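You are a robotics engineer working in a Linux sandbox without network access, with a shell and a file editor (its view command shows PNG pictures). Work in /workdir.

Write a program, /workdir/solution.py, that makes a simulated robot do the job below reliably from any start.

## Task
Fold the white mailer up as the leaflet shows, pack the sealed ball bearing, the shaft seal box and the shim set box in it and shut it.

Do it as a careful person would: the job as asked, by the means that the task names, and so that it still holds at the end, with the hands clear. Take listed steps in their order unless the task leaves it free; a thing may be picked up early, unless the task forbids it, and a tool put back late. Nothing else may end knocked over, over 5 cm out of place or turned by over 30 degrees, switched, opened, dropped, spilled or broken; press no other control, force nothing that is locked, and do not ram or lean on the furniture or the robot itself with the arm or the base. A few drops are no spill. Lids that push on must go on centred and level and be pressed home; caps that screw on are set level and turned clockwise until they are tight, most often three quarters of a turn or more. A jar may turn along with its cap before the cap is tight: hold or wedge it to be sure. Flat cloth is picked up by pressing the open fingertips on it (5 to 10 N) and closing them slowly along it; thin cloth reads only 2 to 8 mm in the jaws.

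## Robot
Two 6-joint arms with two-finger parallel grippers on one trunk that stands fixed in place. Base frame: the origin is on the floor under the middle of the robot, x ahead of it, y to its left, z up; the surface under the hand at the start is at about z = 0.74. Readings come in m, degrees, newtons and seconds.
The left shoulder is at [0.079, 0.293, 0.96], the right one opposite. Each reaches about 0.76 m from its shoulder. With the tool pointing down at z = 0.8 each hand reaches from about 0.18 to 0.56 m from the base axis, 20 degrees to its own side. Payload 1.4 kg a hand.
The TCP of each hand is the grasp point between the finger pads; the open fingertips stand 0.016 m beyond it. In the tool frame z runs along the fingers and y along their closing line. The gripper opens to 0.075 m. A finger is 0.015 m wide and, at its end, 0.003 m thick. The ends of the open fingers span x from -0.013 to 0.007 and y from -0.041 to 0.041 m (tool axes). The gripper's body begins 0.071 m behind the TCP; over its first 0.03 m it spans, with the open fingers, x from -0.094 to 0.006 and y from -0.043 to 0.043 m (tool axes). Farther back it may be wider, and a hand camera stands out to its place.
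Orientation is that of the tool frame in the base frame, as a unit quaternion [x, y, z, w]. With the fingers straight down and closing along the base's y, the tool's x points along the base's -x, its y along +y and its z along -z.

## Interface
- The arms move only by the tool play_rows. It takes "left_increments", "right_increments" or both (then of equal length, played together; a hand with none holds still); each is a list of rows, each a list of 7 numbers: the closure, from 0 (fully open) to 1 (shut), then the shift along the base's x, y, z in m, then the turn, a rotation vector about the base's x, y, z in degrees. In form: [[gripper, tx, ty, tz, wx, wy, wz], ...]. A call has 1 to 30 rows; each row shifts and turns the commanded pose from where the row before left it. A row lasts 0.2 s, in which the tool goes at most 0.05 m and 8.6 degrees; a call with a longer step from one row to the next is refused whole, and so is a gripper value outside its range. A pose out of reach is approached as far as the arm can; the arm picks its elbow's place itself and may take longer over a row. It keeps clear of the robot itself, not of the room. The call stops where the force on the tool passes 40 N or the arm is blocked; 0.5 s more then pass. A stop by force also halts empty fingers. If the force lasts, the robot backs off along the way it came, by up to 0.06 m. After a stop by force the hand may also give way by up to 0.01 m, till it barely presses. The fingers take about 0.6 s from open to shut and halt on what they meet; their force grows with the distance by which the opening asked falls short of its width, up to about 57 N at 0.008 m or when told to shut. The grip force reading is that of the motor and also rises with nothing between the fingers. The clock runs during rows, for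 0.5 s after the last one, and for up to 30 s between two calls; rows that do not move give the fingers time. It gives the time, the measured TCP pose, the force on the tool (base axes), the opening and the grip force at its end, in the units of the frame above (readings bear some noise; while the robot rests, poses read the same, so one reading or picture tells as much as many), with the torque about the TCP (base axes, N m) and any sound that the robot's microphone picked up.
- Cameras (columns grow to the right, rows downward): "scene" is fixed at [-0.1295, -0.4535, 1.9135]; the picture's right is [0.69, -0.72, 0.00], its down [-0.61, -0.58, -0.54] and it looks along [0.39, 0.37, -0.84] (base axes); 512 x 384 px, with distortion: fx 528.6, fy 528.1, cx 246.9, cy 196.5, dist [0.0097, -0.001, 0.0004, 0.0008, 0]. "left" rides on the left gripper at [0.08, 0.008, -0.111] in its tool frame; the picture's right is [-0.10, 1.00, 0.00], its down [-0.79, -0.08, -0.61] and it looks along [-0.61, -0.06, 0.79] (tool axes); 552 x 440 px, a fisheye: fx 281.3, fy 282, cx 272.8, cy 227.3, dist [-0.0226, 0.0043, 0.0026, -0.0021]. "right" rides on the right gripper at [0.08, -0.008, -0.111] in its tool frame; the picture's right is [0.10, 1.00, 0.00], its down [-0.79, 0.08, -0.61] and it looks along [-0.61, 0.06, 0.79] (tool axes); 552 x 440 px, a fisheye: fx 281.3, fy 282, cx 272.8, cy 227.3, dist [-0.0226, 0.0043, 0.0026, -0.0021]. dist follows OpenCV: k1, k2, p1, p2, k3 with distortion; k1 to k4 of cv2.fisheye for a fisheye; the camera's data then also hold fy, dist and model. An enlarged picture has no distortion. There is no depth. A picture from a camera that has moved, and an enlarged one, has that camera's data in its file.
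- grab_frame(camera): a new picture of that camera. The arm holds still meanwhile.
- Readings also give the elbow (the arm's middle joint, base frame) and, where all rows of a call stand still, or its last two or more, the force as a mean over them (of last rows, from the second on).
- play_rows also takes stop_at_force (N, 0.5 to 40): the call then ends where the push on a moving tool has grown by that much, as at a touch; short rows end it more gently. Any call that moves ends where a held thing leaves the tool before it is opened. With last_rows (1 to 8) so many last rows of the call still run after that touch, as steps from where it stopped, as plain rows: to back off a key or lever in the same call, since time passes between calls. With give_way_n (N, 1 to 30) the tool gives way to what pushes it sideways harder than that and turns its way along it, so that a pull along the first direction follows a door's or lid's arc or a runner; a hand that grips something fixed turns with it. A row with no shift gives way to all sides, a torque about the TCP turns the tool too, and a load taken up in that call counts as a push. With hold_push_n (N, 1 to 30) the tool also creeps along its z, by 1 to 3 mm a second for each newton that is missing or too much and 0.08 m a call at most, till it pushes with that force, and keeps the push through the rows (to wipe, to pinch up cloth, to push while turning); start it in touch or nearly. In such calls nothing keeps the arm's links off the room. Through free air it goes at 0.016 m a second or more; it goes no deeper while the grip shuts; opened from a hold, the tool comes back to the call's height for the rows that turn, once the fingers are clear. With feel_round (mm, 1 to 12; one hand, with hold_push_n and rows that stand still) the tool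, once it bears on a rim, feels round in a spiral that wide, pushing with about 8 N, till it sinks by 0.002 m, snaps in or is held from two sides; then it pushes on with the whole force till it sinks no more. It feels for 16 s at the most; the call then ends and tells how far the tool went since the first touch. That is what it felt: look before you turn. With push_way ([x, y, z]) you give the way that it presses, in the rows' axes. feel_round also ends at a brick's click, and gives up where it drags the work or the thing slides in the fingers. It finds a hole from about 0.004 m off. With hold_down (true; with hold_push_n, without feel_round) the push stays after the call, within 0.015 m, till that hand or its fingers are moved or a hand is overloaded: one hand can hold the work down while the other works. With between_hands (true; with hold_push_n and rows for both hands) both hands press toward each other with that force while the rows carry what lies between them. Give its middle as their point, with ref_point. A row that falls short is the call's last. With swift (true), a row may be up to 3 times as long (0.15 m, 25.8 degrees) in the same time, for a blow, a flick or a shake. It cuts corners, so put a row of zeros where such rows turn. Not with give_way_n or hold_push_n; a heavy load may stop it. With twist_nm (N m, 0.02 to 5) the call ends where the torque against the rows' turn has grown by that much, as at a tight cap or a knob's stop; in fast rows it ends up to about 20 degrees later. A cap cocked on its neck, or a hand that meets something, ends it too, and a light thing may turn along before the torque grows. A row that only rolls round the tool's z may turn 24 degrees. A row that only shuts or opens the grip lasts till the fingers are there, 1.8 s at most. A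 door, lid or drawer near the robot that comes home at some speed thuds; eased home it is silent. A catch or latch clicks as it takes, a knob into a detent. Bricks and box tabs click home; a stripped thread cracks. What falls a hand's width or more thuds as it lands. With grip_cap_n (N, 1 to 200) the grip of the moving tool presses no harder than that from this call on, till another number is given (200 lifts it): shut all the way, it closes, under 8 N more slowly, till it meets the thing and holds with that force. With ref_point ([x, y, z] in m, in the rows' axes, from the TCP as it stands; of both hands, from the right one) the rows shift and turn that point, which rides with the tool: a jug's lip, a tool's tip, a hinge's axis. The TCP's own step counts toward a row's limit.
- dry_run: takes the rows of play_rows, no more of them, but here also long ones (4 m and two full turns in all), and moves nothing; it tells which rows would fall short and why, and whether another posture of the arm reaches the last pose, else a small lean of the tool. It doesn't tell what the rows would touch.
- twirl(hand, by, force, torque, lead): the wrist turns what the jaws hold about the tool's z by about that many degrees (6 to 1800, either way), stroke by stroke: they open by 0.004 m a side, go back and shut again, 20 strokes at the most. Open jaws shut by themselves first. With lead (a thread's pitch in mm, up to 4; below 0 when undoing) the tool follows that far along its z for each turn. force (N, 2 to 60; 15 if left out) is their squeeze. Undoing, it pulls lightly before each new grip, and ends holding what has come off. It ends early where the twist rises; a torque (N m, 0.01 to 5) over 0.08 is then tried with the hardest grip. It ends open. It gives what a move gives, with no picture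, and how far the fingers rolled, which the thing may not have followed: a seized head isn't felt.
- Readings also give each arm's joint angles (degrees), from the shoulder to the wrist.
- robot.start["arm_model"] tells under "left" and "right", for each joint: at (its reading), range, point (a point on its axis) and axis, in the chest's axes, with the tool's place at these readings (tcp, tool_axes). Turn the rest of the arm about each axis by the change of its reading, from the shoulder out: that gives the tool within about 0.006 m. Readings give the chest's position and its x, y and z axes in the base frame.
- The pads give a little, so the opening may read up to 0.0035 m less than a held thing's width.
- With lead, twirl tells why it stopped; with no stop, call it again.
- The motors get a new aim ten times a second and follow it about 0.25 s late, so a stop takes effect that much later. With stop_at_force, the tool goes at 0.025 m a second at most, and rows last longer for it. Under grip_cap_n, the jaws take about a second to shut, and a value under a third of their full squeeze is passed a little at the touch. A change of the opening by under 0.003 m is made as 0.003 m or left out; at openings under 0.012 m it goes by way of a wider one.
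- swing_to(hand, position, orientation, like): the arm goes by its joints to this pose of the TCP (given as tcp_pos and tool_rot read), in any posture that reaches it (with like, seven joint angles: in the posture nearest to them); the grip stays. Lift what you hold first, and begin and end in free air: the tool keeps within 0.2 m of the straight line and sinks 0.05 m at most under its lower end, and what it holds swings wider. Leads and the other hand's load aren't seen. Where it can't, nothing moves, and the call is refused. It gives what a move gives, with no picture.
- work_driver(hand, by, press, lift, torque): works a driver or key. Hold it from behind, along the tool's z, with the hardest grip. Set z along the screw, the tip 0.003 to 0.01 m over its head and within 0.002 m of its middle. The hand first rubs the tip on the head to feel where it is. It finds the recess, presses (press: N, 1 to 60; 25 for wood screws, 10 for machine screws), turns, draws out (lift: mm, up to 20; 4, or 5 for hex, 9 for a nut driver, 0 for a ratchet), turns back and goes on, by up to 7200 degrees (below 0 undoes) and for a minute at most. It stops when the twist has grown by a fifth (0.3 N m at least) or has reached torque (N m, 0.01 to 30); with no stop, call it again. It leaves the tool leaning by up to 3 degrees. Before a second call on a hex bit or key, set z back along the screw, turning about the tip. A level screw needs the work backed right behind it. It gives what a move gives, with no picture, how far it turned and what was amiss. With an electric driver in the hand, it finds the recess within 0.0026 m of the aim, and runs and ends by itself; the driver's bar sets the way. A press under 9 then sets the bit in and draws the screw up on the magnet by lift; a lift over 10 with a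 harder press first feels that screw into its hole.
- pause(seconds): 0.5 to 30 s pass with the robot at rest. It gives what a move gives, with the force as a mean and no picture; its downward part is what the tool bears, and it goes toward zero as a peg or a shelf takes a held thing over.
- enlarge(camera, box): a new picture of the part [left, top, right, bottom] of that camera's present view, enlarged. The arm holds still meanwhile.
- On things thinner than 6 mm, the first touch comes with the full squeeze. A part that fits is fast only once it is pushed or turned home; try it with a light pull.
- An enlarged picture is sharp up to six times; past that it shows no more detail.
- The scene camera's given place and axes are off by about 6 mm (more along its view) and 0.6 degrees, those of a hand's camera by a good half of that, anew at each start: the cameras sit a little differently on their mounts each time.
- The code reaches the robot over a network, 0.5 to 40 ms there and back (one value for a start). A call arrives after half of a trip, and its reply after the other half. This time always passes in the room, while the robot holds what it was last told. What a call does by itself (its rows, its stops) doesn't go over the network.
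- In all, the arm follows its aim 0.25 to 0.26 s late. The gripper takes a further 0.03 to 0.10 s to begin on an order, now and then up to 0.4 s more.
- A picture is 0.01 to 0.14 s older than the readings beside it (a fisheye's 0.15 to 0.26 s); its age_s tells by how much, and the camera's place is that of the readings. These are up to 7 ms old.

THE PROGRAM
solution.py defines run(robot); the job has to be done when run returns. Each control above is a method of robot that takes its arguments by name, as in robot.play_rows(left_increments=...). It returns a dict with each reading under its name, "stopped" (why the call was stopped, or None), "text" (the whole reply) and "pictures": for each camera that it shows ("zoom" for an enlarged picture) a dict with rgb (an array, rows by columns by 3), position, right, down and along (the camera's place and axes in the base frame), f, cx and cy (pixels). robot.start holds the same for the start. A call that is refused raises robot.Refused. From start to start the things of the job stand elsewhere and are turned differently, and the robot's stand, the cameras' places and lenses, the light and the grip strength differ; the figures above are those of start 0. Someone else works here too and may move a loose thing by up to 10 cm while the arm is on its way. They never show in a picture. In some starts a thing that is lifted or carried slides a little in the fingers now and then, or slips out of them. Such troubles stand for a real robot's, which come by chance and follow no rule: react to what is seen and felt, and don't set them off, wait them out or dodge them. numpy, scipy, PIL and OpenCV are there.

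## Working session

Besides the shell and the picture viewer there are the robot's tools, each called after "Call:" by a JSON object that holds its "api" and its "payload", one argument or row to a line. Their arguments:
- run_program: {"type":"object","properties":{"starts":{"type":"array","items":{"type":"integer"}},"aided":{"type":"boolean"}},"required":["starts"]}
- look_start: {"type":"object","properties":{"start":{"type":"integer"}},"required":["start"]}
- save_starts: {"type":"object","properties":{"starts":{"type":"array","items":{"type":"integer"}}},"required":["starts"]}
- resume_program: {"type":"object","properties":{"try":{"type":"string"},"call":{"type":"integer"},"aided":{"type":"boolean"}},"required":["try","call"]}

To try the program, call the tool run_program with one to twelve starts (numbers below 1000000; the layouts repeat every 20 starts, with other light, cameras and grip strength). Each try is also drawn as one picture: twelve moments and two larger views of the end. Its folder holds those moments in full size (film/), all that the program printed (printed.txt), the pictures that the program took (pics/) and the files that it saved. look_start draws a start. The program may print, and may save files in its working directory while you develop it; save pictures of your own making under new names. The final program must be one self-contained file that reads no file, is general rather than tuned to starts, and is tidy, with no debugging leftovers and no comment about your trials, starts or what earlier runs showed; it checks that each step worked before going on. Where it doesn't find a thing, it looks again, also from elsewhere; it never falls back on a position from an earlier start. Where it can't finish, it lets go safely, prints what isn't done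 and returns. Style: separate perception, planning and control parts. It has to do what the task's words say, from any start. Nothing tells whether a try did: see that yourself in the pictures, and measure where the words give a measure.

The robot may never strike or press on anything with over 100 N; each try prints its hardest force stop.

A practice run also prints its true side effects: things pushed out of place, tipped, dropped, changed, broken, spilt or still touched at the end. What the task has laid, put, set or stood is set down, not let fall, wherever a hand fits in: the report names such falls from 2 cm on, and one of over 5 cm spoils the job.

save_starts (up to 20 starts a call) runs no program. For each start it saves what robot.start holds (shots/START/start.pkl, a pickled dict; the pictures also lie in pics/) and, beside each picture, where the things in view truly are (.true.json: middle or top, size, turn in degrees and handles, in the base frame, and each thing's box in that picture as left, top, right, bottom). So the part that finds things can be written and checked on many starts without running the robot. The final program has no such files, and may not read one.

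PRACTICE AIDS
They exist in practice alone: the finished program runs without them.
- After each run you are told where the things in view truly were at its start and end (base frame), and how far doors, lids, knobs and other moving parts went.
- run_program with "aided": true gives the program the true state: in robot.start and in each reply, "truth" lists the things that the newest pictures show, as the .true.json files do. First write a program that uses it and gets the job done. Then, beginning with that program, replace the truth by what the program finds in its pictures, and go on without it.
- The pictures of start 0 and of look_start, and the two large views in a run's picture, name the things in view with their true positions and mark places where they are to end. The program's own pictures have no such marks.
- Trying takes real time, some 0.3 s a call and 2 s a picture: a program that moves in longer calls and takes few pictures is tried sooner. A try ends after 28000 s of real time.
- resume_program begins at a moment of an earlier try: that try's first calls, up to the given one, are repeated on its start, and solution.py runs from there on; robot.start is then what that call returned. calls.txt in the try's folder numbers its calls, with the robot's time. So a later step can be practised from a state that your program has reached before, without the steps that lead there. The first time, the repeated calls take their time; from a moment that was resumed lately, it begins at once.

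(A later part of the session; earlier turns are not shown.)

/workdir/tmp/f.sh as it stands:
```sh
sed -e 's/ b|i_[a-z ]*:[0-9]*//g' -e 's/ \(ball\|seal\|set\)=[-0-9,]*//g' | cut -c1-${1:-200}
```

```bash
cd /workdir && grep -E "^(==|  LOOK|  NOTE|  LEARN|  SIGHT)" runs/053_start0/log.txt | sh tmp/f.sh 190
```

```text
  SIGHT[24] learn yellow 0.90 [ 288. -210.] -25 truth [ 297. -213.  748.] 155.0
  SIGHT[24] learn purple 0.86 [ 566. -141.] 69 truth [ 578. -142.  749.] -21.0
  SIGHT[24] learn blue 1.00 [464. 362.] 0 truth [478. 363. 750.] -57.0
  LEARN[24] True ................ [320.  93.] 5 box=329,92,0,y4,t0
== find the blank: call 25 t=38 box=329,92,0,y4,t0
  SIGHT[28] pick yellow 0.91 [ 288. -212.] -24 truth [ 297. -213.  748.] 155.0
  SIGHT[35] make_room yellow 0.86 [ 486. -245.] 0 truth [ 491. -246.  748.] -180.0
  SIGHT[41] pick purple 0.86 [ 566. -141.] 68 truth [ 578. -142.  749.] -21.0
  SIGHT[49] make_room purple 0.84 [ 576. -250.] -90 truth [ 575. -254.  749.] 0.0
  LOOK[52] True m580 q0.71 at 319,93,y5 off -10,2,y0.5  0.8s
  LOOK[60] True m614 q0.76 at 321,22,y-2 off -11,1,y0.1  0.7s
  LOOK[70] True m628 q0.77 at 326,4,y-0 off -11,2,y0.6  0.7s
== lay it out: call 71 t=123 box=337,2,1,y-1,t0
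  LOOK[92] True m625 q0.74 at 326,3,y-0 off -11,1,y0.6 RLW=51/51 1.1s
  LOOK[120] True m481 q0.53 at 323,1,y-3 off -10,1,y0.3 BW=76/76 L=-52/-52 LBE=-12/-10 RBE=-10/-10 RLW=41/40 3.0s
== fold the back wall: call 121 t=209 BW=76 LBE=-10 L=-52 RBE=-10 RLW=40 box=333,0,0,y-3,t0
  LOOK[130] True m494 q0.55 at 363,-1,y-2 off -11,0,y0.4 L=-55/-52 0.8s
  LOOK[139] True m493 q0.56 at 373,0,y-1 off -12,1,y0.1 L=-55/-52 0.7s
== move it on: call 140 t=239 BW=69 LBE=-10 L=-52 RBE=-10 RLW=41 box=385,-1,1,y-1,t0
  LOOK[151] True m501 q0.57 at 366,-6,y-5 off -9,-2,y0.1 FW=5/5 1.1s
  NOTE 155 ["right hand out of reach, approached as far as the arm can: row 9 (row 9: the arm would meet the robot's body; short by 0.007 m and 2.0 degrees)"] []
  LOOK[162] True m475 q0.55 at 366,-5,y-5 off -9,-1,y0.4 FW=21/22 1.0s
  LOOK[183] True m417 q0.45 at 366,-5,y-4 off -9,0,y-0.3 FW=85/84 LFE=-8/-8 RFE=-8/-8 1.8s
== fold the front wall: call 184 t=327 BW=68 FW=84 LBE=-10 LFE=-8 L=-56 RBE=-10 RFE=-8 RLW=41 box=375,-6,1,y-4,t0
  LOOK[209] True m441 q0.47 at 365,-5,y-4 off -10,0,y0.6 RFE=84/84 RBE=83/83 1.7s
== fold the right ears: call 210 t=384 BW=67 FW=84 LBE=-10 LFE=-8 L=-64 RBE=83 RFE=84 RLW=42 box=375,-6,1,y-5,t0
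  LOOK[234] True m457 q0.47 at 366,-2,y-4 off -12,-0,y0.2 LFE=84/84 LBE=84/83 1.7s
== fold the left ears: call 235 t=440 BW=68 FW=84 LBE=83 LFE=84 L=-60 RBE=83 RFE=83 RLW=42 box=377,-3,1,y-4,t0
  NOTE 267 ['stopped in row 2 (left hand): the force on the tool passed its limit at 67 N (the readings are from after the stop); the commanded pose is now the measured one'] [('stops so far
  NOTE 269 ['heard: click, click'] [('heard', 'click, click'), ('stops so far', '1, the hardest at 67 N')]
  LOOK[280] True m357 q0.44 at 369,-7,y-3 off -10,2,y0.8 FW=89/88 BW=82/90 2.0s
== fold the left wall: call 281 t=530 BW=90 FW=88 LBE=90 LFE=90 LIW=88 LOW=90 LWT=91 L=-60 RBE=83 RFE=83 RLW=42 box=379,-9,1,y-4,t0
  NOTE 314 ['stopped in row 8 (right hand): the held thing left the tool; the commanded pose is now the measured one'] [('stops so far', '1, the hardest at 67 N')]
  NOTE 317 ['heard: click, click'] [('heard', 'click, click'), ('stops so far', '1, the hardest at 67 N')]
  LOOK[329] True m299 q0.33 at 371,-7,y-3 off -10,-1,y0.1 FW=91/89 BW=89/89 1.7s
== fold the right wall: call 330 t=617 BW=89 FW=89 LBE=90 LFE=90 LIW=88 LOW=90 LWT=91 L=-61 RBE=90 RFE=90 RIW=89 RLW=38 ROW=90 RWT=90 box=381,-6,0,y-3,t0
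  SIGHT[336] pick yellow 0.94 [ 483. -246.] 0 truth [ 491. -246.  748.] -180.0
  LOOK[345] True m270 q0.29 at 372,-7,y-3 off -9,-1,y0.2  0.7s
== pack the shim set box: call 346 t=654 BW=89 FW=89 LBE=90 LFE=90 LIW=88 LOW=90 LWT=91 L=-61 RBE=90 RFE=90 RIW=89 RLW=38 ROW=90 RWT=90 box=381,-6,0,y-3,t0
  SIGHT[352] pick purple 0.86 [ 564. -255.] -90 truth [ 575. -254.  749.] 0.0
  LOOK[363] True m262 q0.28 at 372,-7,y-3 off -9,-2,y0.1  0.6s
== pack the shaft seal box: call 364 t=695 BW=89 FW=89 LBE=90 LFE=90 LIW=88 LOW=90 LWT=91 L=-61 RBE=90 RFE=90 RIW=89 RLW=38 ROW=90 RWT=90 box=381,-6,0,y-3,t0
  SIGHT[369] pick blue 0.99 [466. 362.] 0 truth [478. 363. 750.] -57.0
  LOOK[381] True m290 q0.31 at 371,-6,y-3 off -10,-0,y0.3  0.4s
== pack the sealed ball bearing: call 382 t=736 BW=89 FW=89 LBE=90 LFE=90 LIW=88 LOW=90 LWT=91 L=-61 RBE=90 RFE=90 RIW=89 RLW=38 ROW=90 RWT=90 box=381,-6,0,y-3,t0
  LOOK[392] True m314 q0.32 at 366,3,y-2 off -9,0,y-0.0 L=-60/-60 LLW=75/75 1.2s
  NOTE 394 ['right hand out of reach, approached as far as the arm can: row 17 (row 17: the arm would meet the other arm; short by 0.01 m and 3.0 degrees)'] [('stops so far', '1, the hardest
  NOTE 396 ['right hand out of reach, approached as far as the arm can: row 2 (row 2: the arm would meet the other arm; short by 0.008 m and 2.0 degrees)'] [('stops so far', '1, the hardest 
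  NOTE 398 ['right hand out of reach, approached as far as the arm can: row 1 (row 1: the arm would meet the other arm; short by 0.018 m and 2.0 degrees)'] [('stops so far', '1, the hardest 
  NOTE 399 ['right hand out of reach, approached as far as the arm can: row 1 (row 1: the arm would meet the other arm; short by 0.013 m and 1.0 degrees)'] [('stops so far', '1, the hardest 
  LOOK[404] True m371 q0.41 at 366,1,y-2 off -9,-1,y-0.1 L=-60/-60 LLW=76/75 1.2s
  NOTE 406 ['right hand out of reach, approached as far as the arm can: row 17 (row 17: the arm would meet the other arm; short by 0.021 m and 6.0 degrees)'] [('stops so far', '1, the hardes
  NOTE 408 ['right hand out of reach, approached as far as the arm can: row 2 (row 2: the arm would meet the other arm; short by 0.007 m and 2.0 degrees)'] [('stops so far', '1, the hardest 
  NOTE 410 ['right hand out of reach, approached as far as the arm can: row 1 (row 1: the arm would meet the other arm; short by 0.019 m and 1.0 degrees)'] [('stops so far', '1, the hardest 
  NOTE 411 ['right hand out of reach, approached as far as the arm can: row 1 (row 1: the arm would meet the other arm; short by 0.012 m and 1.0 degrees)'] [('stops so far', '1, the hardest 
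  LOOK[416] True m345 q0.39 at 366,1,y-2 off -9,-1,y-0.2 L=-60/-60 LLW=75/75 1.2s
== TROUBLE the left lid wing would not stay folded
```

```bash
cd /workdir && echo START5; sed -n '/^-- fold the left wall/,$p' runs/053_start5/log.txt | sh tmp/f.sh 170 | cut -c1-170; echo START0; sed -n '/^-- fold the left wall/,/^== fold the left wall/p' runs/053_start0/log.txt | sh tmp/f.sh 170
```

```text
START5
-- fold the left wall
[201] travel r(0,-40,17) e(0,-0,-1) w0 l(5,209,13) e(-1,3,-0) w56 box=377,-3,1,y-1,t0
[204] hold r(-2,-37,6) e(-2,3,0) w0 box=377,-3,0,y-1,t0
[205] pry:221 l(4,201,7) e(-1,-1,0) w56 
[206] pry:222 x1.0+0 l(4,194,41) e(-1,-2,1) w56 LIW=10 LOW=6 LWT=11
[207] pry:222 x1.0-0 l(4,173,69) e(-1,-8,-1) w56 LIW=15 LOW=10 LWT=31
[208] pry:222 x0.9-1 l(3,146,89) e(-2,-11,-4) w56 LOW=17 LWT=47
[209] pry:222 x0.8-1 l(4,138,95) e(-1,-10,-3) w56 LOW=22 LWT=49
[210] pry:223 l(3,195,67) e(-3,-3,1) w56 LIW=2 LOW=5 LWT=21
[211] roll_side:300 l(-12,219,7) e(-4,0,-2) w0 
[212] roll_side:301 x1.0+0 l(-8,198,49) e(1,-2,0) w0 LIW=5 LOW=14 LWT=28
[213] roll_side:301 x1.0-1 l(-8,170,81) e(0,-0,-1) w0 LIW=8 LOW=30 LWT=37
[214] roll_side:301 x1.0-0 l(-11,142,100) e(-3,-2,0) w15 LOW=50
[215] roll_side:301 x1.0-1 l(-11,113,103) e(-4,-1,0) w39 LFE=86 LOW=67
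[216] roll_side:301 x1.0-1 l(-8,94,90) e(-3,2,-0) w63 LIW=3 LOW=72 LWT=27
[217] roll_side:301 x1.0+0 l(-11,88,60) e(-7,7,-11) w74 LOW=63 LWT=22
[218] roll_side:301 x0.9-2 l(-10,88,49) e(-5,12,-8) w75 LFE=84 LIW=7 LOW=52 LWT=34
[220] travel r(40,-101,89) e(4,0,-0) w26 LIW=4 LOW=43 LWT=26 box=378,-31,1,y0,t1
[224] roll_side:307 r(28,-100,41) e(-0,-2,-3) w0 box=377,-31,1,y1,t1
[225] roll_side:308 x1.0+0 l(-13,80,32) e(-8,7,-11) w64 LOW=35 box=383,-57,0,y3,t0
[226] roll_side:308 x0.7-3 l(-9,75,33) e(-3,2,-5) w56 LWT=22 box=382,-59,0,y3,t0
[227] roll_side:308 x0.6-4 l(-10,77,26) e(-2,1,-2) w45 LWT=26 box=380,-69,0,y3,t0
[228] roll_side:308 x0.6-3 l(-7,76,24) e(1,-4,3) w36 LIW=8 LOW=32 LWT=37 box=379,-72,1,y2,t0
[229] roll_side:309 l(-4,83,23) e(4,-12,11) w14 LIW=3 LOW=25 LWT=65 box=374,-69,1,y-1,t0
[230] lock_side:321 l(-6,90,31) e(2,-5,7) w21 LIW=5 LOW=36 LWT=41 box=373,-68,0,y-1,t0
[231] lock_side:322 l(-7,90,32) e(1,-5,8) w13 LIW=3 LWT=52 box=373,-67,0,y-1,t0
[232] lock_side:323 l(-11,101,4) e(-3,6,-7) w14 LIW=8 LOW=0 LWT=82 box=371,-68,1,y0,t0
[233] lock_side:321 l(-8,97,23) e(0,2,-1) w21 LIW=5 LOW=18 LWT=54 box=371,-71,0,y-1,t0
[234] lock_side:322 l(-9,97,25) e(-1,2,1) w3 LIW=2 LWT=69 box=370,-69,0,y-1,t0
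[235] lock_side:323 l(-11,101,3) e(-3,6,-8) w3 LIW=7 LOW=0 LWT=84 box=369,-68,1,y0,t0
[236] lock_side:321 l(-10,99,20) e(-2,4,-4) w22 LIW=5 LOW=14 LWT=53 box=368,-72,0,y-1,t0
[237] lock_side:322 l(-11,97,21) e(-3,2,-3) w3 LOW=16 LWT=70 box=367,-64,0,y-1,t0
[238] lock_side:323 l(-11,99,4) e(-3,4,-7) w3 LOW=0 LWT=85
[239] lock_side:321 l(-11,100,22) e(-3,5,-2) w22 LOW=16 LWT=53 box=367,-66,0,y-1,t0
[240] lock_side:322 l(-11,98,23) e(-3,3,-1) w3 LIW=3 LWT=71 box=367,-58,1,y-1,t0
[241] lock_side:323 l(-11,101,4) e(-3,6,-7) w3 LIW=6 LOW=0 LWT=85
== TROUBLE the tabs of the left wall would not click home
START0
-- fold the left wall
[236] travel r(-0,-40,20) e(-0,0,2) w0 l(4,206,13) e(-1,0,-0) w56 
[238] hold r(-2,-38,5) e(-2,2,-1) w0 box=377,-3,0,y-4,t0
[239] pry:221 l(5,201,7) e(-0,-1,1) w56 
[240] pry:222 x1.0+0 l(4,194,42) e(-1,-2,2) w56 LIW=11 LOW=5 LWT=11
[241] pry:222 x0.9-0 l(5,172,69) e(-0,-9,-1) w56 LIW=15 LOW=12 LWT=29
[242] pry:222 x0.8-1 l(4,147,88) e(-1,-10,-5) w56 LOW=18 LWT=45
[243] pry:222 x0.7-1 l(5,139,94) e(-1,-10,-5) w56 LOW=22 LWT=47
[244] pry:223 l(4,193,67) e(-1,-4,1) w56 LIW=2 LOW=5 LWT=20
[245] roll_side:300 l(-10,216,9) e(-2,-3,-0) w0 
[246] roll_side:301 x1.0+0 l(-8,194,50) e(0,-5,1) w0 LIW=5 LOW=16 LWT=27
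[247] roll_side:301 x0.9-2 l(-8,166,81) e(1,-5,-1) w0 LIW=8 LOW=33 LWT=35
[248] roll_side:301 x0.9-2 l(-9,143,97) e(-1,-3,-2) w15 LOW=51
[249] roll_side:301 x0.9-2 l(-10,112,101) e(-4,-3,-2) w39 LFE=86 LOW=71
[250] roll_side:301 x0.9-3 l(-9,88,92) e(-4,-5,0) w62 LBE=86 LFE=88 LIW=10 LOW=81 LWT=40
[251] roll_side:301 x0.9-2 l(-9,78,72) e(-4,-5,-0) w74 LBE=91 LIW=14 LOW=87 LWT=48
[252] roll_side:301 x0.9-3 l(-9,72,58) e(-4,-4,1) w74 LBE=95 LIW=28 LOW=89
[254] travel r(39,-101,91) e(0,1,1) w27 LIW=35
[258] roll_side:307 r(26,-99,46) e(-3,1,2) w2 LBE=89 RBE=81 box=378,-3,0,y-5,t0
[259] roll_side:308 x1.0+0 l(-8,72,39) e(-2,-2,-5) w64 LFE=90 LIW=38 LWT=70
[260] roll_side:308 x0.8-1 l(-8,71,32) e(-1,-2,-4) w55 LIW=44 LWT=78 box=378,-4,1,y-4,t0
[261] roll_side:308 x0.8-2 l(-8,74,26) e(-0,-3,-1) w45 LIW=50 LWT=88 box=378,-6,1,y-4,t0
[262] roll_side:308 x0.9-1 l(-8,76,18) e(0,-4,-1) w36 LIW=60 LWT=91 RBE=83 box=379,-7,1,y-4,t0
[263] roll_side:309 l(-7,89,13) e(1,-6,1) w9 LIW=103 LWT=77 box=378,-9,1,y-3,t0
[264] lock_side:321 l(-9,91,22) e(-1,-4,-2) w22 box=379,-9,1,y-3,t0
[265] lock_side:322 l(-10,92,22) e(-2,-3,-2) w9 
[266] lock_side:323 l(-11,92,20) e(-3,-3,9) w9 box=378,-9,1,y-3,t0
  NOTE 267 ['stopped in row 2 (left hand): the force on the tool passed its limit at 67 N (the readings are from after the stop); the commanded pose is now the measured o
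[267] lock_side:321 l(-13,100,5) e(0,0,0) w22 LIW=100 LWT=79 box=379,-9,1,y-3,t0
[268] lock_side:322 l(-13,98,5) e(0,-2,-0) w9 box=379,-7,1,y-4,t0
  NOTE 269 ['heard: click, click'] [('heard', 'click, click'), ('stops so far', '1, the hardest at 67 N')]
[269] lock_side:323 l(-13,97,5) e(-5,2,-6) w9 box=379,-8,1,y-4,t0
[270] roll_side:312 r(9,-92,84) e(3,2,1) w24 FW=86 box=379,-8,0,y-4,t0
[271] press_side:330 l(-4,91,85) e(4,-4,-0) w28 FW=88 box=379,-9,0,y-4,t0
[274] travel l(1,88,79) e(1,-5,1) w0 BW=90
[276] press_side:333 l(-1,94,66) e(-1,1,-0) w0 LIW=88 LWT=91 box=379,-9,1,y-4,t0
  LOOK[280] True m357 q0.44 at 369,-7,y-3 off -10,2,y0.8 FW=89/88 BW=82/90 2.0s
== fold the left wall: call 281 t=530 BW=90 FW=88 LBE=90 LFE=90 LIW=88 LOW=90 LWT=91 L=-60 RBE=83 RFE=83 RLW=42 box=379,-9,1,y-4,t0
```

```bash
cd /workdir && echo START18; sed -n '/^-- fold the left wall/,$p' runs/053_start18/log.txt | sh tmp/f.sh 150;  echo START16; sed -n '/^-- fold the left ears/,$p' runs/053_start16/log.txt | sh tmp/f.sh 170
```

```text
START18
-- fold the left wall
[222] travel r(-1,-39,16) e(-1,1,-2) w0 l(4,209,12) e(-2,2,-1) w56 
[226] hold r(-0,-37,6) e(-0,3,0) w0 box=372,-4,0,y-1,t0
[227] pry:221 l(3,199,7) e(-2,-2,1) w57 
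[228] pry:222 x1.0+0 l(2,192,43) e(-3,-4,4) w57 LIW=9 LOW=7 LWT=10
[229] pry:222 x0.9-1 l(3,176,70) e(-2,-5,1) w56 LIW=14 LOW=15 LWT=20
[230] pry:222 x0.8-1 l(2,147,91) e(-3,-10,-2) w56 LOW=19 LWT=43
[231] pry:222 x0.7-2 l(3,140,96) e(-2,-8,-2) w56 LOW=23
[232] pry:223 l(3,196,67) e(-2,-2,2) w56 LIW=1 LOW=6 LWT=18
[233] roll_side:300 l(-11,220,8) e(-3,1,-1) w0 
[234] roll_side:301 x1.0+0 l(-7,198,52) e(1,-2,3) w0 LIW=4 LOW=16 LWT=26
[235] roll_side:301 x0.9-2 l(-8,170,82) e(0,-1,1) w0 LIW=6 LOW=32 LWT=33
[236] roll_side:301 x0.9-1 l(-9,145,98) e(-1,-0,-1) w15 LOW=50
[237] roll_side:301 x1.0-1 l(-9,113,103) e(-3,-1,0) w39 LFE=86 LOW=70
[238] roll_side:301 x1.0-1 l(-8,88,92) e(-3,-5,3) w62 LBE=85 LFE=88 LIW=10 LOW=80 LWT=41
[239] roll_side:301 x1.0-0 l(-8,79,73) e(-4,-2,1) w74 LBE=90 LIW=12 LOW=87 LWT=47
[240] roll_side:301 x1.0-0 l(-8,72,57) e(-3,-4,2) w75 LIW=28 LWT=52
[242] travel r(36,-100,90) e(1,1,1) w27 LBE=88 LIW=36 LOW=85
[244] roll_side:307 r(25,-99,42) e(-4,-0,-2) w2 LWT=54 RBE=82 box=372,-4,1,y-2,t0
[245] roll_side:308 x1.0+0 l(-7,75,39) e(-1,1,-4) w65 LIW=38 LWT=74
[246] roll_side:308 x0.9-1 l(-8,72,35) e(-2,-2,-1) w54 LBE=90 LFE=90 LIW=41 LOW=90 LWT=80
[247] roll_side:308 x0.9-1 l(-8,74,26) e(-1,-3,-0) w45 LIW=45 LOW=88 LWT=92 box=373,-5,1,y-2,t0
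[248] roll_side:308 x1.0-0 l(-8,77,19) e(-0,-4,0) w36 LIW=57 LWT=94 box=373,-6,1,y-2,t0
  NOTE 249 ['stopped in row 8 (left hand): the held thing left the tool; the commanded pose is now the measured one'] []
  NOTE 250 ['stopped in row 1 (left hand): the held thing left the tool; the commanded pose is now the measured one'] []
[251] roll_side:309 l(-8,91,13) e(0,-4,1) w9 LIW=108 LOW=90 LWT=72 RBE=84 box=373,-7,1,y-2,t0
[251] roll_side:309 l(-8,91,13) e(0,-4,1) w9 
[251] roll_side:309 l(-8,91,13) e(0,-4,1) w9 
[252] lock_side:321 l(-7,94,25) e(1,-1,1) w22 LIW=105 LWT=74 box=374,-7,1,y-2,t0
[253] lock_side:322 l(-8,93,26) e(0,-2,2) w10 LWT=76 box=374,-6,1,y-2,t0
  NOTE 254 ['heard: click, click'] [('heard', 'click, click')]
[254] lock_side:323 l(-8,93,11) e(0,-2,-0) w10 FW=88 LIW=100 LWT=80
[255] roll_side:312 r(9,-95,85) e(3,3,2) w24 box=376,-5,0,y-1,t0
[256] press_side:330 l(-2,93,87) e(7,-2,2) w28 box=376,-7,1,y-1,t0
[259] travel l(2,93,79) e(2,-0,1) w0 BW=89
[262] press_side:333 l(-3,96,66) e(-3,3,0) w0 LIW=91 LWT=89 box=376,-7,0,y-1,t0
  LOOK[266] True m357 q0.45 at 372,-3,y-0 off -4,4,y0.7 FW=89/88 BW=89/89 1.7s
== fold the left wall: call 267 t=497 BW=89 FW=88 LBE=90 LFE=90 LIW=91 LOW=90 LWT=88 L=-63 RBE=83 RFE=84 RLW=41 box=376,-7,0,y-1,t0
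-- fold the right wall
[268] travel l(-2,42,18) e(-2,2,1) w0 r(4,-206,13) e(-1,0,-0) w56 
[272] hold l(-2,39,5) e(-2,-1,-0) w0 
[273] pry:221 r(4,-201,6) e(-1,-0,-0) w56 
[274] pry:222 x1.0+0 r(3,-195,42) e(-2,1,2) w56 RIW=11 ROW=6 RWT=11
[275] pry:222 x0.9-0 r(4,-176,70) e(-1,5,-0) w56 RIW=15 ROW=13 RWT=26
[276] pry:222 x0.9-1 r(3,-149,89) e(-2,8,-4) w56 ROW=18 RWT=45
[277] pry:222 x0.8-1 r(3,-140,94) e(-2,8,-5) w56 RWT=49
[278] pry:223 r(3,-195,68) e(-2,3,2) w56 RIW=1 ROW=4 RWT=21
[279] roll_side:300 r(-10,-218,9) e(-1,1,-0) w0 
[280] roll_side:301 x1.0+0 r(-8,-198,52) e(0,2,2) w0 RIW=4 ROW=16 RWT=29
[281] roll_side:301 x0.9-1 r(-8,-173,80) e(-0,-2,-1) w0 RIW=6 ROW=29 RWT=37
[282] roll_side:301 x1.0+0 r(-9,-144,100) e(-1,-0,-0) w14 ROW=50
[283] roll_side:301 x1.0+0 r(-9,-113,103) e(-3,-0,1) w38 RFE=87 ROW=68
[284] roll_side:301 x1.0+0 r(-7,-94,86) e(-2,-2,-3) w63 RBE=88 RIW=2 ROW=74 RWT=24
[285] roll_side:301 x1.0-1 r(-7,-88,62) e(-3,-7,-9) w74 ROW=66 RWT=21
[286] roll_side:301 x0.9-2 r(-6,-87,51) e(-2,-11,-5) w74 RIW=5 ROW=56 RWT=31
[288] roll_side:308 x1.0+0 r(-9,-79,34) e(-3,-6,-10) w64 RBE=84 RFE=84 RIW=1 ROW=33 RWT=22 box=377,47,0,y-2,t0
[289] roll_side:308 x0.7-2 r(-11,-77,30) e(-5,-4,-7) w55 ROW=35 box=376,49,0,y-2,t0
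[290] roll_side:308 x0.6-4 r(-8,-78,27) e(-1,-2,-2) w45 ROW=38 box=377,60,0,y-2,t0
[291] roll_side:308 x0.6-4 r(-6,-77,24) e(1,2,3) w36 RIW=6 ROW=34 RWT=36 box=375,62,1,y-1,t0
[292] roll_side:309 r(-4,-84,22) e(4,11,10) w14 RIW=1 ROW=24 RWT=67 box=374,58,1,y0,t0
[293] lock_side:321 r(-7,-92,28) e(1,3,4) w21 RIW=4 ROW=33 RWT=45 box=373,57,0,y0,t0
[294] lock_side:322 r(-6,-91,29) e(2,4,5) w14 RIW=2 RWT=55 box=373,56,0,y0,t0
[295] lock_side:323 r(-9,-98,4) e(-1,-3,-7) w15 ROW=0 RWT=89 box=374,57,1,y-1,t0
[296] lock_side:321 r(-7,-98,23) e(1,-3,-1) w22 RIW=4 ROW=21 RWT=56 box=374,59,0,y-1,t0
[297] lock_side:322 r(-7,-96,27) e(1,-1,3) w3 RIW=1 RWT=68 box=372,60,0,y0,t0
[298] lock_side:323 r(-14,-102,3) e(-6,-7,-8) w3 RIW=5 ROW=0 RWT=86 box=367,58,1,y-1,t0
[299] lock_side:321 r(-12,-99,21) e(-4,-4,-3) w22 RIW=3 ROW=16 RWT=53 box=367,63,0,y0,t0
[300] lock_side:322 r(-13,-97,22) e(-5,-2,-2) w3 RWT=70 box=366,55,1,y0,t0
[301] lock_side:323 r(-14,-99,3) e(-6,-4,-8) w3 RIW=5 ROW=0 RWT=86 box=365,55,0,y0,t0
[302] lock_side:321 r(-12,-98,22) e(-4,-3,-2) w22 RIW=3 ROW=17 RWT=52 box=365,59,1,y0,t0
[303] lock_side:322 r(-12,-97,23) e(-4,-2,-1) w3 RWT=69 box=366,50,1,y0,t0
[304] lock_side:323 r(-13,-99,4) e(-5,-4,-7) w3 RIW=5 ROW=0 RWT=86 box=364,50,1,y0,t0
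== TROUBLE the tabs of the right wall would not click home
START16
-- fold the left ears
[202] travel r(-4,-194,16) e(-4,1,1) w0 LOW=0
[205] hold r(-4,-196,4) e(-4,-1,1) w0 
[206] travel l(-77,130,78) e(-2,3,-3) w26 
[208] fold_ears:282 l(-90,129,57) e(-16,2,14) w25 FW=77
[209] pinch:67 l(-79,127,55) e(-26,-0,12) w0 FW=74
[210] drop_card:63 l(-74,126,100) e(3,-2,0) w30 FW=77 LFE=-15
[212] travel l(87,152,65) e(-2,1,-2) w27 
[216] fold_ears:282 l(83,130,37) e(-2,3,-1) w27 
[217] pinch:67 l(83,128,40) e(6,0,-1) w2 BW=81 box=368,0,1,y-3,t0
[218] fold_ears:284 x1.0+0 l(59,122,48) e(4,0,1) w2 LBE=37 box=366,0,2,y-2,t1
[219] fold_ears:284 x1.0+2 l(46,95,52) e(3,1,-1) w2 BW=70 LBE=88 box=366,0,1,y-2,t0
[220] fold_ears:284 x1.0+1 l(58,66,47) e(3,-2,-1) w2 LBE=139 L=-60 ROW=-2
[221] fold_ears:284 x1.0-2 l(64,64,45) e(7,-4,0) w2 BW=72 LBE=151 LOW=2 RIW=4 ROW=-8 RWT=2 box=366,0,4,y-2,t2 REACH {'left': (0.007, [37, 66, 45, 89, 114, 93])}
[222] fold_ears:284 x1.0-4 l(64,64,46) e(8,-5,0) w2  REACH {'left': (0.007, [37, 66, 46, 89, 114, 93])}
[223] fold_ears:285 l(38,96,98) e(6,-3,3) w24 BW=69 LBE=83 RIW=0 ROW=-1 RWT=0 box=362,1,1,y-1,t0
  LOOK[227] True m437 q0.49 at 367,0,y-1 off 5,-1,y-0.0 LFE=-15/-15 LBE=84/83 1.8s
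[228] travel r(-3,-195,16) e(-3,0,1) w0 
[232] hold r(-6,-198,4) e(-6,-3,1) w0 
[233] travel l(-88,129,74) e(-2,1,-4) w26 
[237] fold_ears:282 l(-94,132,52) e(-15,5,11) w25 FW=71 box=362,1,0,y-1,t0
[238] pinch:67 l(-80,128,55) e(-21,1,10) w0 
[239] drop_card:63 l(-82,125,100) e(3,-4,1) w30 box=362,1,1,y-1,t0
  LOOK[243] True m443 q0.55 at 366,0,y-1 off 4,-1,y-0.1 LFE=-14/-14 LBE=84/83 1.8s
[244] travel r(-3,-195,17) e(-3,0,2) w0 
[247] hold r(-6,-197,4) e(-6,-2,1) w0 box=362,1,0,y-1,t0
[248] travel l(-95,128,73) e(-1,0,-2) w26 box=362,1,1,y-1,t0
[251] fold_ears:282 l(-97,134,49) e(-15,6,10) w26 
[252] pinch:67 l(-83,129,54) e(-19,2,9) w0 
[253] drop_card:63 l(-90,124,100) e(3,-6,3) w30 FW=79 LFE=-13
  LOOK[257] True m433 q0.48 at 366,-0,y-1 off 4,-1,y-0.1 LFE=-13/-13 LBE=84/83 1.8s
== TROUBLE the left front ear would not stay folded
```

```bash
cd /workdir && for s in 0 5 16 18; do echo START$s; grep -E "start_front|FW=[0-9]+/" runs/053_start$s/log.txt | sh tmp/f.sh 130 | head -12; done; grep -c "pry:221" runs/053*/log.txt; for s in 5 16 18; do grep -E "^(==|  NOTE|  LEARN|  SIGHT)" runs/053_start$s/log.txt | sh tmp/f.sh 110 | head -14; done
```

```text
START0
[145] start_front_wall:258 r(-92,-53,1) e(0,1,-1) w74 
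[146] start_front_wall:259 r(-89,-53,0) e(-0,1,-1) w67 box=383,0,1,y-1,t0
[147] start_front_wall:260 r(-77,-58,18) e(2,-4,-10) w28 FW=5 box=384,0,1,y-1,t0
[148] start_front_wall:261 r(-94,-49,36) e(-5,5,1) w75 box=375,-5,0,y-5,t0
  LOOK[151] True m501 q0.57 at 366,-6,y-5 off -9,-2,y0.1 FW=5/5 1.1s
[155] start_front_wall:258 r(-89,-51,3) e(3,4,1) w74 
[156] start_front_wall:259 r(-89,-52,2) e(-0,2,0) w70 box=374,-5,1,y-5,t0
[157] start_front_wall:260 r(-88,-58,29) e(-9,-4,2) w58 FW=51 box=374,-5,0,y-5,t0
[158] start_front_wall:261 r(-86,-45,38) e(3,9,4) w75 FW=22 box=375,-5,0,y-5,t0
  LOOK[162] True m475 q0.55 at 366,-5,y-5 off -9,-1,y0.4 FW=21/22 1.0s
  LOOK[183] True m417 q0.45 at 366,-5,y-4 off -9,0,y-0.3 FW=85/84 LFE=-8/-8 RFE=-8/-8 1.8s
  LOOK[280] True m357 q0.44 at 369,-7,y-3 off -10,2,y0.8 FW=89/88 BW=82/90 2.0s
START5
[117] start_front_wall:258 r(-91,-51,3) e(1,3,2) w75 
[118] start_front_wall:259 r(-89,-51,3) e(0,3,1) w67 box=373,-4,1,y-3,t0
[119] start_front_wall:260 r(-86,-59,30) e(-7,-4,3) w59 FW=44 box=374,-4,0,y-2,t0
[120] start_front_wall:261 r(-85,-46,37) e(3,8,2) w75 FW=18
  LOOK[124] True m479 q0.52 at 367,-1,y-2 off -7,3,y-0.0 FW=18/18 1.0s
  LOOK[145] True m470 q0.44 at 367,-1,y-2 off -8,4,y0.4 FW=87/86 LFE=-16/-16 RFE=-16/-16 1.8s
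START16
[142] start_front_wall:258 r(-92,-56,3) e(-0,-2,2) w74 
[143] start_front_wall:259 r(-89,-56,4) e(0,-2,2) w63 box=364,1,1,y-1,t0
[144] start_front_wall:260 r(-87,-57,34) e(-8,-3,7) w59 FW=45 box=364,1,0,y-1,t0
[145] start_front_wall:261 r(-91,-49,36) e(-2,5,1) w75 FW=18
  LOOK[148] True m492 q0.53 at 371,-2,y-2 off 7,-3,y-0.5 FW=18/18 1.0s
  LOOK[169] True m469 q0.48 at 371,-1,y-1 off 7,-2,y-0.1 FW=87/86 LFE=-17/-17 RFE=-17/-17 1.9s
START18
[127] start_front_wall:258 r(-91,-55,1) e(0,-1,-0) w75 box=375,-4,1,y-1,t0
[128] start_front_wall:259 r(-87,-55,1) e(2,-1,-0) w66 box=373,-4,1,y-1,t0
[129] start_front_wall:260 r(-82,-59,25) e(-3,-5,-2) w48 FW=12 box=375,-3,1,y-1,t0
[130] start_front_wall:261 r(-91,-49,34) e(-2,5,-1) w75 box=373,-4,0,y-2,t0
  LOOK[133] True m504 q0.56 at 369,-3,y-2 off -5,1,y0.3 FW=11/12 1.1s
[136] start_front_wall:258 r(-91,-55,2) e(1,-0,1) w75 box=373,-4,1,y-2,t0
[137] start_front_wall:259 r(-88,-55,1) e(1,-1,-0) w66 box=372,-4,1,y-2,t0
[138] start_front_wall:260 r(-86,-60,30) e(-7,-5,3) w58 FW=58 box=373,-4,1,y-2,t0
[139] start_front_wall:261 r(-88,-48,38) e(0,6,3) w75 FW=26 box=373,-4,0,y-2,t0
  LOOK[142] True m495 q0.54 at 368,-2,y-2 off -5,2,y0.2 FW=25/26 1.1s
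  LOOK[163] True m430 q0.42 at 369,-1,y-1 off -4,3,y0.6 FW=86/85 LFE=-12/-12 RFE=-11/-12 2.0s
  LOOK[266] True m357 q0.45 at 372,-3,y-0 off -4,4,y0.7 FW=89/88 BW=89/89 1.7s
runs/053_start0/log.txt:4
runs/053_start16/log.txt:1
runs/053_start18/log.txt:3
runs/053_start5/log.txt:2
  SIGHT[24] learn yellow 0.90 [ 560. -250.] -25 truth [ 567. -254.  748.] -25.0
  SIGHT[24] learn purple 0.90 [ 359. -306.] -54 truth [ 364. -310.  749.] -55.0
  SIGHT[24] learn blue 1.00 [490. 244.] 0 truth [501. 242. 750.] 137.0
  LEARN[24] True ................ [343.  -6.] -10 box=351,-9,0,y-10,t0
== find the blank: call 25 t=38 box=351,-9,0,y-10,t0
  SIGHT[30] pick purple 0.89 [ 357. -306.] -53 truth [ 364. -310.  749.] -55.0
  SIGHT[40] make_room purple 0.94 [ 352. -310.] -90 truth [ 362. -315.  749.] -91.0
== lay it out: call 52 t=83 box=338,-3,1,y-2,t0
== fold the back wall: call 101 t=167 BW=75 LBE=-16 L=-55 RBE=-17 RLW=42 box=332,-6,0,y-6,t0
== move it on: call 112 t=183 BW=75 LBE=-16 L=-55 RBE=-17 RLW=42 box=374,-5,1,y-2,t0
  NOTE 117 ["right hand out of reach, approached as far as the arm can: row 9 (row 9: the arm would meet the r
== fold the front wall: call 146 t=247 BW=73 FW=86 LBE=-16 LFE=-16 L=-57 RBE=-16 RFE=-16 RLW=42 box=375,-5,0,y
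== fold the right ears: call 172 t=305 BW=72 FW=86 LBE=-15 LFE=-16 L=-67 RBE=84 RFE=84 RLW=44 box=377,-4,1,y-1
== fold the left ears: call 200 t=364 BW=69 FW=87 LBE=83 LFE=84 L=-63 RBE=84 RFE=83 RLW=44 box=377,-3,1,y-1,t0
  SIGHT[24] learn yellow 0.91 [ 459. -373.] 68 truth [ 453. -371.  748.] -111.0
  SIGHT[24] learn purple 0.87 [ 549. -381.] 31 truth [ 543. -379.  749.] -149.0
  SIGHT[24] learn blue 1.00 [464. 158.] 0 truth [458. 160. 750.] -1.0
  LEARN[24] True ...x............ [ 260. -182.] 16 box=253,-181,0,y16,t0
== find the blank: call 25 t=39 box=253,-181,0,y16,t0
  SIGHT[31] pick blue 0.99 [546. 118.] 0 truth [541. 121. 750.] 0.0
  SIGHT[36] pick blue 0.93 [550. 118.] 0 truth [541. 121. 750.] 0.0
  SIGHT[45] make_room blue 0.80 [544. 220.] 0 truth [534. 223. 750.] 12.0
== lay it out: call 77 t=132 box=321,2,1,y0,t0
== fold the back wall: call 127 t=217 BW=76 LBE=-12 L=-53 RBE=-12 RLW=40 box=318,-1,0,y-3,t0
== move it on: call 138 t=233 BW=73 LBE=-12 L=-53 RBE=-12 RLW=40 box=366,1,1,y-1,t0
== fold the front wall: call 170 t=295 BW=73 FW=86 LBE=-12 LFE=-17 L=-55 RBE=-12 RFE=-17 RLW=40 box=364,1,0,y-
== fold the right ears: call 201 t=356 BW=72 FW=86 LBE=-12 LFE=-17 L=-65 RBE=83 RFE=84 RLW=43 box=363,0,1,y-1,
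== TROUBLE the left front ear would not stay folded
  SIGHT[24] learn yellow 0.93 [ 327. -143.] 6 truth [ 331. -146.  748.] -174.0
  SIGHT[24] learn purple 0.88 [ 466. -257.] 70 truth [ 471. -261.  749.] -110.0
  SIGHT[24] learn blue 1.00 [592. 409.] 0 truth [603. 408. 750.] 69.0
  LEARN[24] True .......x........ [353. 109.] 35 box=358,106,0,y35,t0
== find the blank: call 25 t=38 box=358,106,0,y35,t0
  SIGHT[28] pick yellow 0.89 [ 326. -142.] 5 truth [ 331. -146.  748.] -174.0
  SIGHT[38] make_room yellow 0.83 [ 558. -247.] 0 truth [ 558. -250.  748.] 180.0
== lay it out: call 62 t=105 box=334,-1,1,y1,t0
== fold the back wall: call 112 t=190 BW=78 LBE=-15 L=-55 RBE=-17 RLW=39 box=329,-4,0,y-2,t0
== move it on: call 123 t=207 BW=78 LBE=-15 L=-55 RBE=-17 RLW=39 box=375,-4,0,y-1,t0
== fold the front wall: call 164 t=292 BW=73 FW=85 LBE=-15 LFE=-12 L=-58 RBE=-17 RFE=-12 RLW=39 box=373,-4,0,y
== fold the right ears: call 195 t=354 BW=72 FW=85 LBE=-15 LFE=-12 L=-68 RBE=84 RFE=84 RLW=41 box=373,-4,1,y-2
== fold the left ears: call 221 t=412 BW=69 FW=86 LBE=83 LFE=84 L=-64 RBE=84 RFE=84 RLW=41 box=372,-4,1,y-1,t0
  NOTE 249 ['stopped in row 8 (left hand): the held thing left the tool; the commanded pose is now the measure
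```

```bash
cd /workdir && sed -n '/^-- fold the right wall/,/^== TROU/p' runs/053_start0/log.txt | sh tmp/f.sh 130 | grep -v "LOOK\|SIGHT" | sed -n '8,75p'
```

```text
[291] pry:225 r(4,-153,112) e(-1,5,-1) w56 
[292] travel r(5,-207,15) e(-1,-1,2) w56 
[295] pry:221 r(5,-202,7) e(-1,-1,0) w56 
[296] pry:222 x1.0+0 r(4,-191,43) e(-1,5,3) w56 RIW=11 ROW=2 RWT=23
[297] pry:222 x0.9-1 r(6,-172,70) e(1,9,-0) w56 RIW=14 ROW=13 RWT=31
[298] pry:222 x0.8-1 r(6,-148,91) e(1,9,-2) w56 ROW=24 RWT=38
[299] pry:222 x0.7-2 r(6,-142,96) e(1,6,-3) w56 ROW=28
[300] pry:223 r(6,-195,68) e(0,3,2) w56 RIW=1 ROW=8 RWT=16
[301] roll_side:300 r(-8,-219,10) e(-0,-0,1) w0 
[302] roll_side:301 x1.0+0 r(-7,-199,50) e(1,1,1) w0 RIW=3 ROW=19 RWT=22
[303] roll_side:301 x1.0-1 r(-7,-171,81) e(1,-1,-1) w0 RIW=6 ROW=35 RWT=28
[304] roll_side:301 x1.0+0 r(-9,-144,99) e(-1,-1,-1) w15 RFE=86 ROW=56
[305] roll_side:301 x1.0+1 r(-8,-114,104) e(-2,-1,1) w39 RFE=88 ROW=75
[306] roll_side:301 x1.0+1 r(-7,-91,90) e(-2,0,2) w63 RBE=90 RFE=90 ROW=90
[307] roll_side:301 x1.0+1 r(-8,-80,71) e(-4,1,1) w74 RIW=12 RWT=44
[308] roll_side:301 x1.0+1 r(-8,-77,53) e(-3,-1,-1) w74 RWT=68
[310] roll_side:308 x1.0+0 r(-8,-76,40) e(-2,-3,-3) w64 RWT=92
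[311] roll_side:308 x0.9-1 r(-8,-73,36) e(-2,0,1) w56 RIW=17 ROW=88 RWT=99 box=379,-8,0,y-3,t0
[312] roll_side:308 x0.9-0 r(-7,-74,26) e(0,3,1) w44 RIW=38 box=379,-6,0,y-3,t0
[313] roll_side:308 x1.0+0 r(-9,-80,17) e(-1,1,-2) w37 RIW=53 box=378,-7,0,y-1,t0
  NOTE 314 ['stopped in row 8 (right hand): the held thing left the tool; the commanded pose is now the measured one'] [('stops so
[315] roll_side:309 r(-8,-90,12) e(-0,5,0) w9 RIW=102 ROW=90 RWT=79 box=381,-3,1,y-3,t0
[315] roll_side:309 r(-8,-90,12) e(-0,5,0) w9 
[316] lock_side:321 r(-7,-97,23) e(1,-2,-1) w22 RIW=100 box=380,-6,0,y-2,t0
  NOTE 317 ['heard: click, click'] [('heard', 'click, click'), ('stops so far', '1, the hardest at 67 N')]
[317] lock_side:322 r(-8,-97,23) e(0,-2,-1) w9 RWT=81 box=380,-7,1,y-3,t0
[318] lock_side:323 r(-8,-95,20) e(0,-0,9) w9 
[319] press_side:330 r(-1,-92,88) e(7,3,3) w28 box=381,-6,0,y-3,t0
[322] travel r(1,-93,78) e(1,0,-0) w0 RLW=38
[325] press_side:333 r(-1,-95,65) e(-1,-2,-1) w0 RIW=89 RWT=90 box=381,-6,1,y-3,t0
== fold the right wall: call 330 t=617 BW=89 FW=89 LBE=90 LFE=90 LIW=88 LOW=90 LWT=91 L=-61 RBE=90 RFE=90 RIW=89 RLW=38 ROW=90 RWT
-- pack the shim set box
[332] travel r(123,-234,63) e(1,-1,2) w75 box=381,-6,0,y-3,t0 REACH {'right': (0.172, [23, 61, 66, 73, 95, -114])}
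[337] pick:125 r(124,-233,8) e(0,-0,2) w75 
[338] pick:127 r(123,-234,6) e(-1,-1,0) w39 
[339] carry:136 r(124,-234,33) e(1,-1,-1) w39 
[340] carry:136 r(0,-39,88) e(-2,1,0) w39
[341] carry:136 r(1,-39,11) e(-1,1,1) w39
[342] put:145 r(4,-38,92) e(2,3,1) w50
== pack the shim set box: call 346 t=654 BW=89 FW=89 LBE=90 LFE=90 LIW=88 LOW=90 LWT=91 L=-61 RBE=90 RFE=90 RIW=89 RLW=38 ROW=90 R
-- pack the shaft seal box
[348] travel r(207,-239,65) e(1,-1,4) w73  REACH {'right': (0.186, [18, 77, 33, 84, 95, -114])}
[353] pick:125 r(203,-240,5) e(-1,-2,-1) w73 
[354] pick:127 r(203,-240,3) e(-1,-2,-3) w49 
[355] carry:136 r(204,-240,32) e(-0,-1,-2) w49 
[357] carry:136 r(-0,13,88) e(-2,-1,0) w49
[359] carry:136 r(1,-13,9) e(-1,1,-1) w49
[360] put:145 r(4,-11,93) e(2,3,2) w60
== pack the shaft seal box: call 364 t=695 BW=89 FW=89 LBE=90 LFE=90 LIW=88 LOW=90 LWT=91 L=-61 RBE=90 RFE=90 RIW=89 RLW=38 ROW=90
-- pack the sealed ball bearing
[366] travel l(75,378,63) e(-0,3,2) w75  REACH {'left': (0.175, [6, 61, 66, 75, 94, -116])}
[370] pick:125 l(77,375,7) e(2,1,1) w75 
[372] pick:127 l(76,373,7) e(0,-1,1) w54 
[373] carry:136 l(76,372,29) e(0,-2,-5) w54 
[375] carry:136 l(-2,48,84) e(-3,-1,-3) w54
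[377] carry:136 l(-0,52,10) e(-2,-1,1) w54
[378] put:145 l(6,52,92) e(4,-1,1) w65 
== pack the sealed ball bearing: call 382 t=736 BW=89 FW=89 LBE=90 LFE=90 LIW=88 LOW=90 LWT=91 L=-61 RBE=90 RFE=90 RIW=89 RLW=38 R
-- fold the left wing
[384] travel l(102,157,82) e(-1,0,0) w36 
[385] twist_wing:349 l(118,105,91) e(0,-2,2) w36 
[386] pinch:67 l(113,105,97) e(0,-1,-2) w2 LLW=20 L=-62 box=382,-5,0,y-2,t0
[387] twist_wing:351 l(117,63,105) e(7,-9,-0) w2 LLW=134 L=-60 box=390,-16,0,y-3,t0
[389] twist_wing:353 l(72,100,147) e(3,-1,1) w26 LLW=75 box=375,2,0,y-2,t0
  NOTE 394 ['right hand out of reach, approached as far as the arm can: row 17 (row 17: the arm would meet the other arm; short by
[394] travel r(75,78,174) e(0,-9,2) w39 
  NOTE 396 ['right hand out of reach, approached as far as the arm can: row 2 (row 2: the arm would meet the other arm; short by 0
[396] travel r(72,83,176) e(0,-9,4) w39 
```

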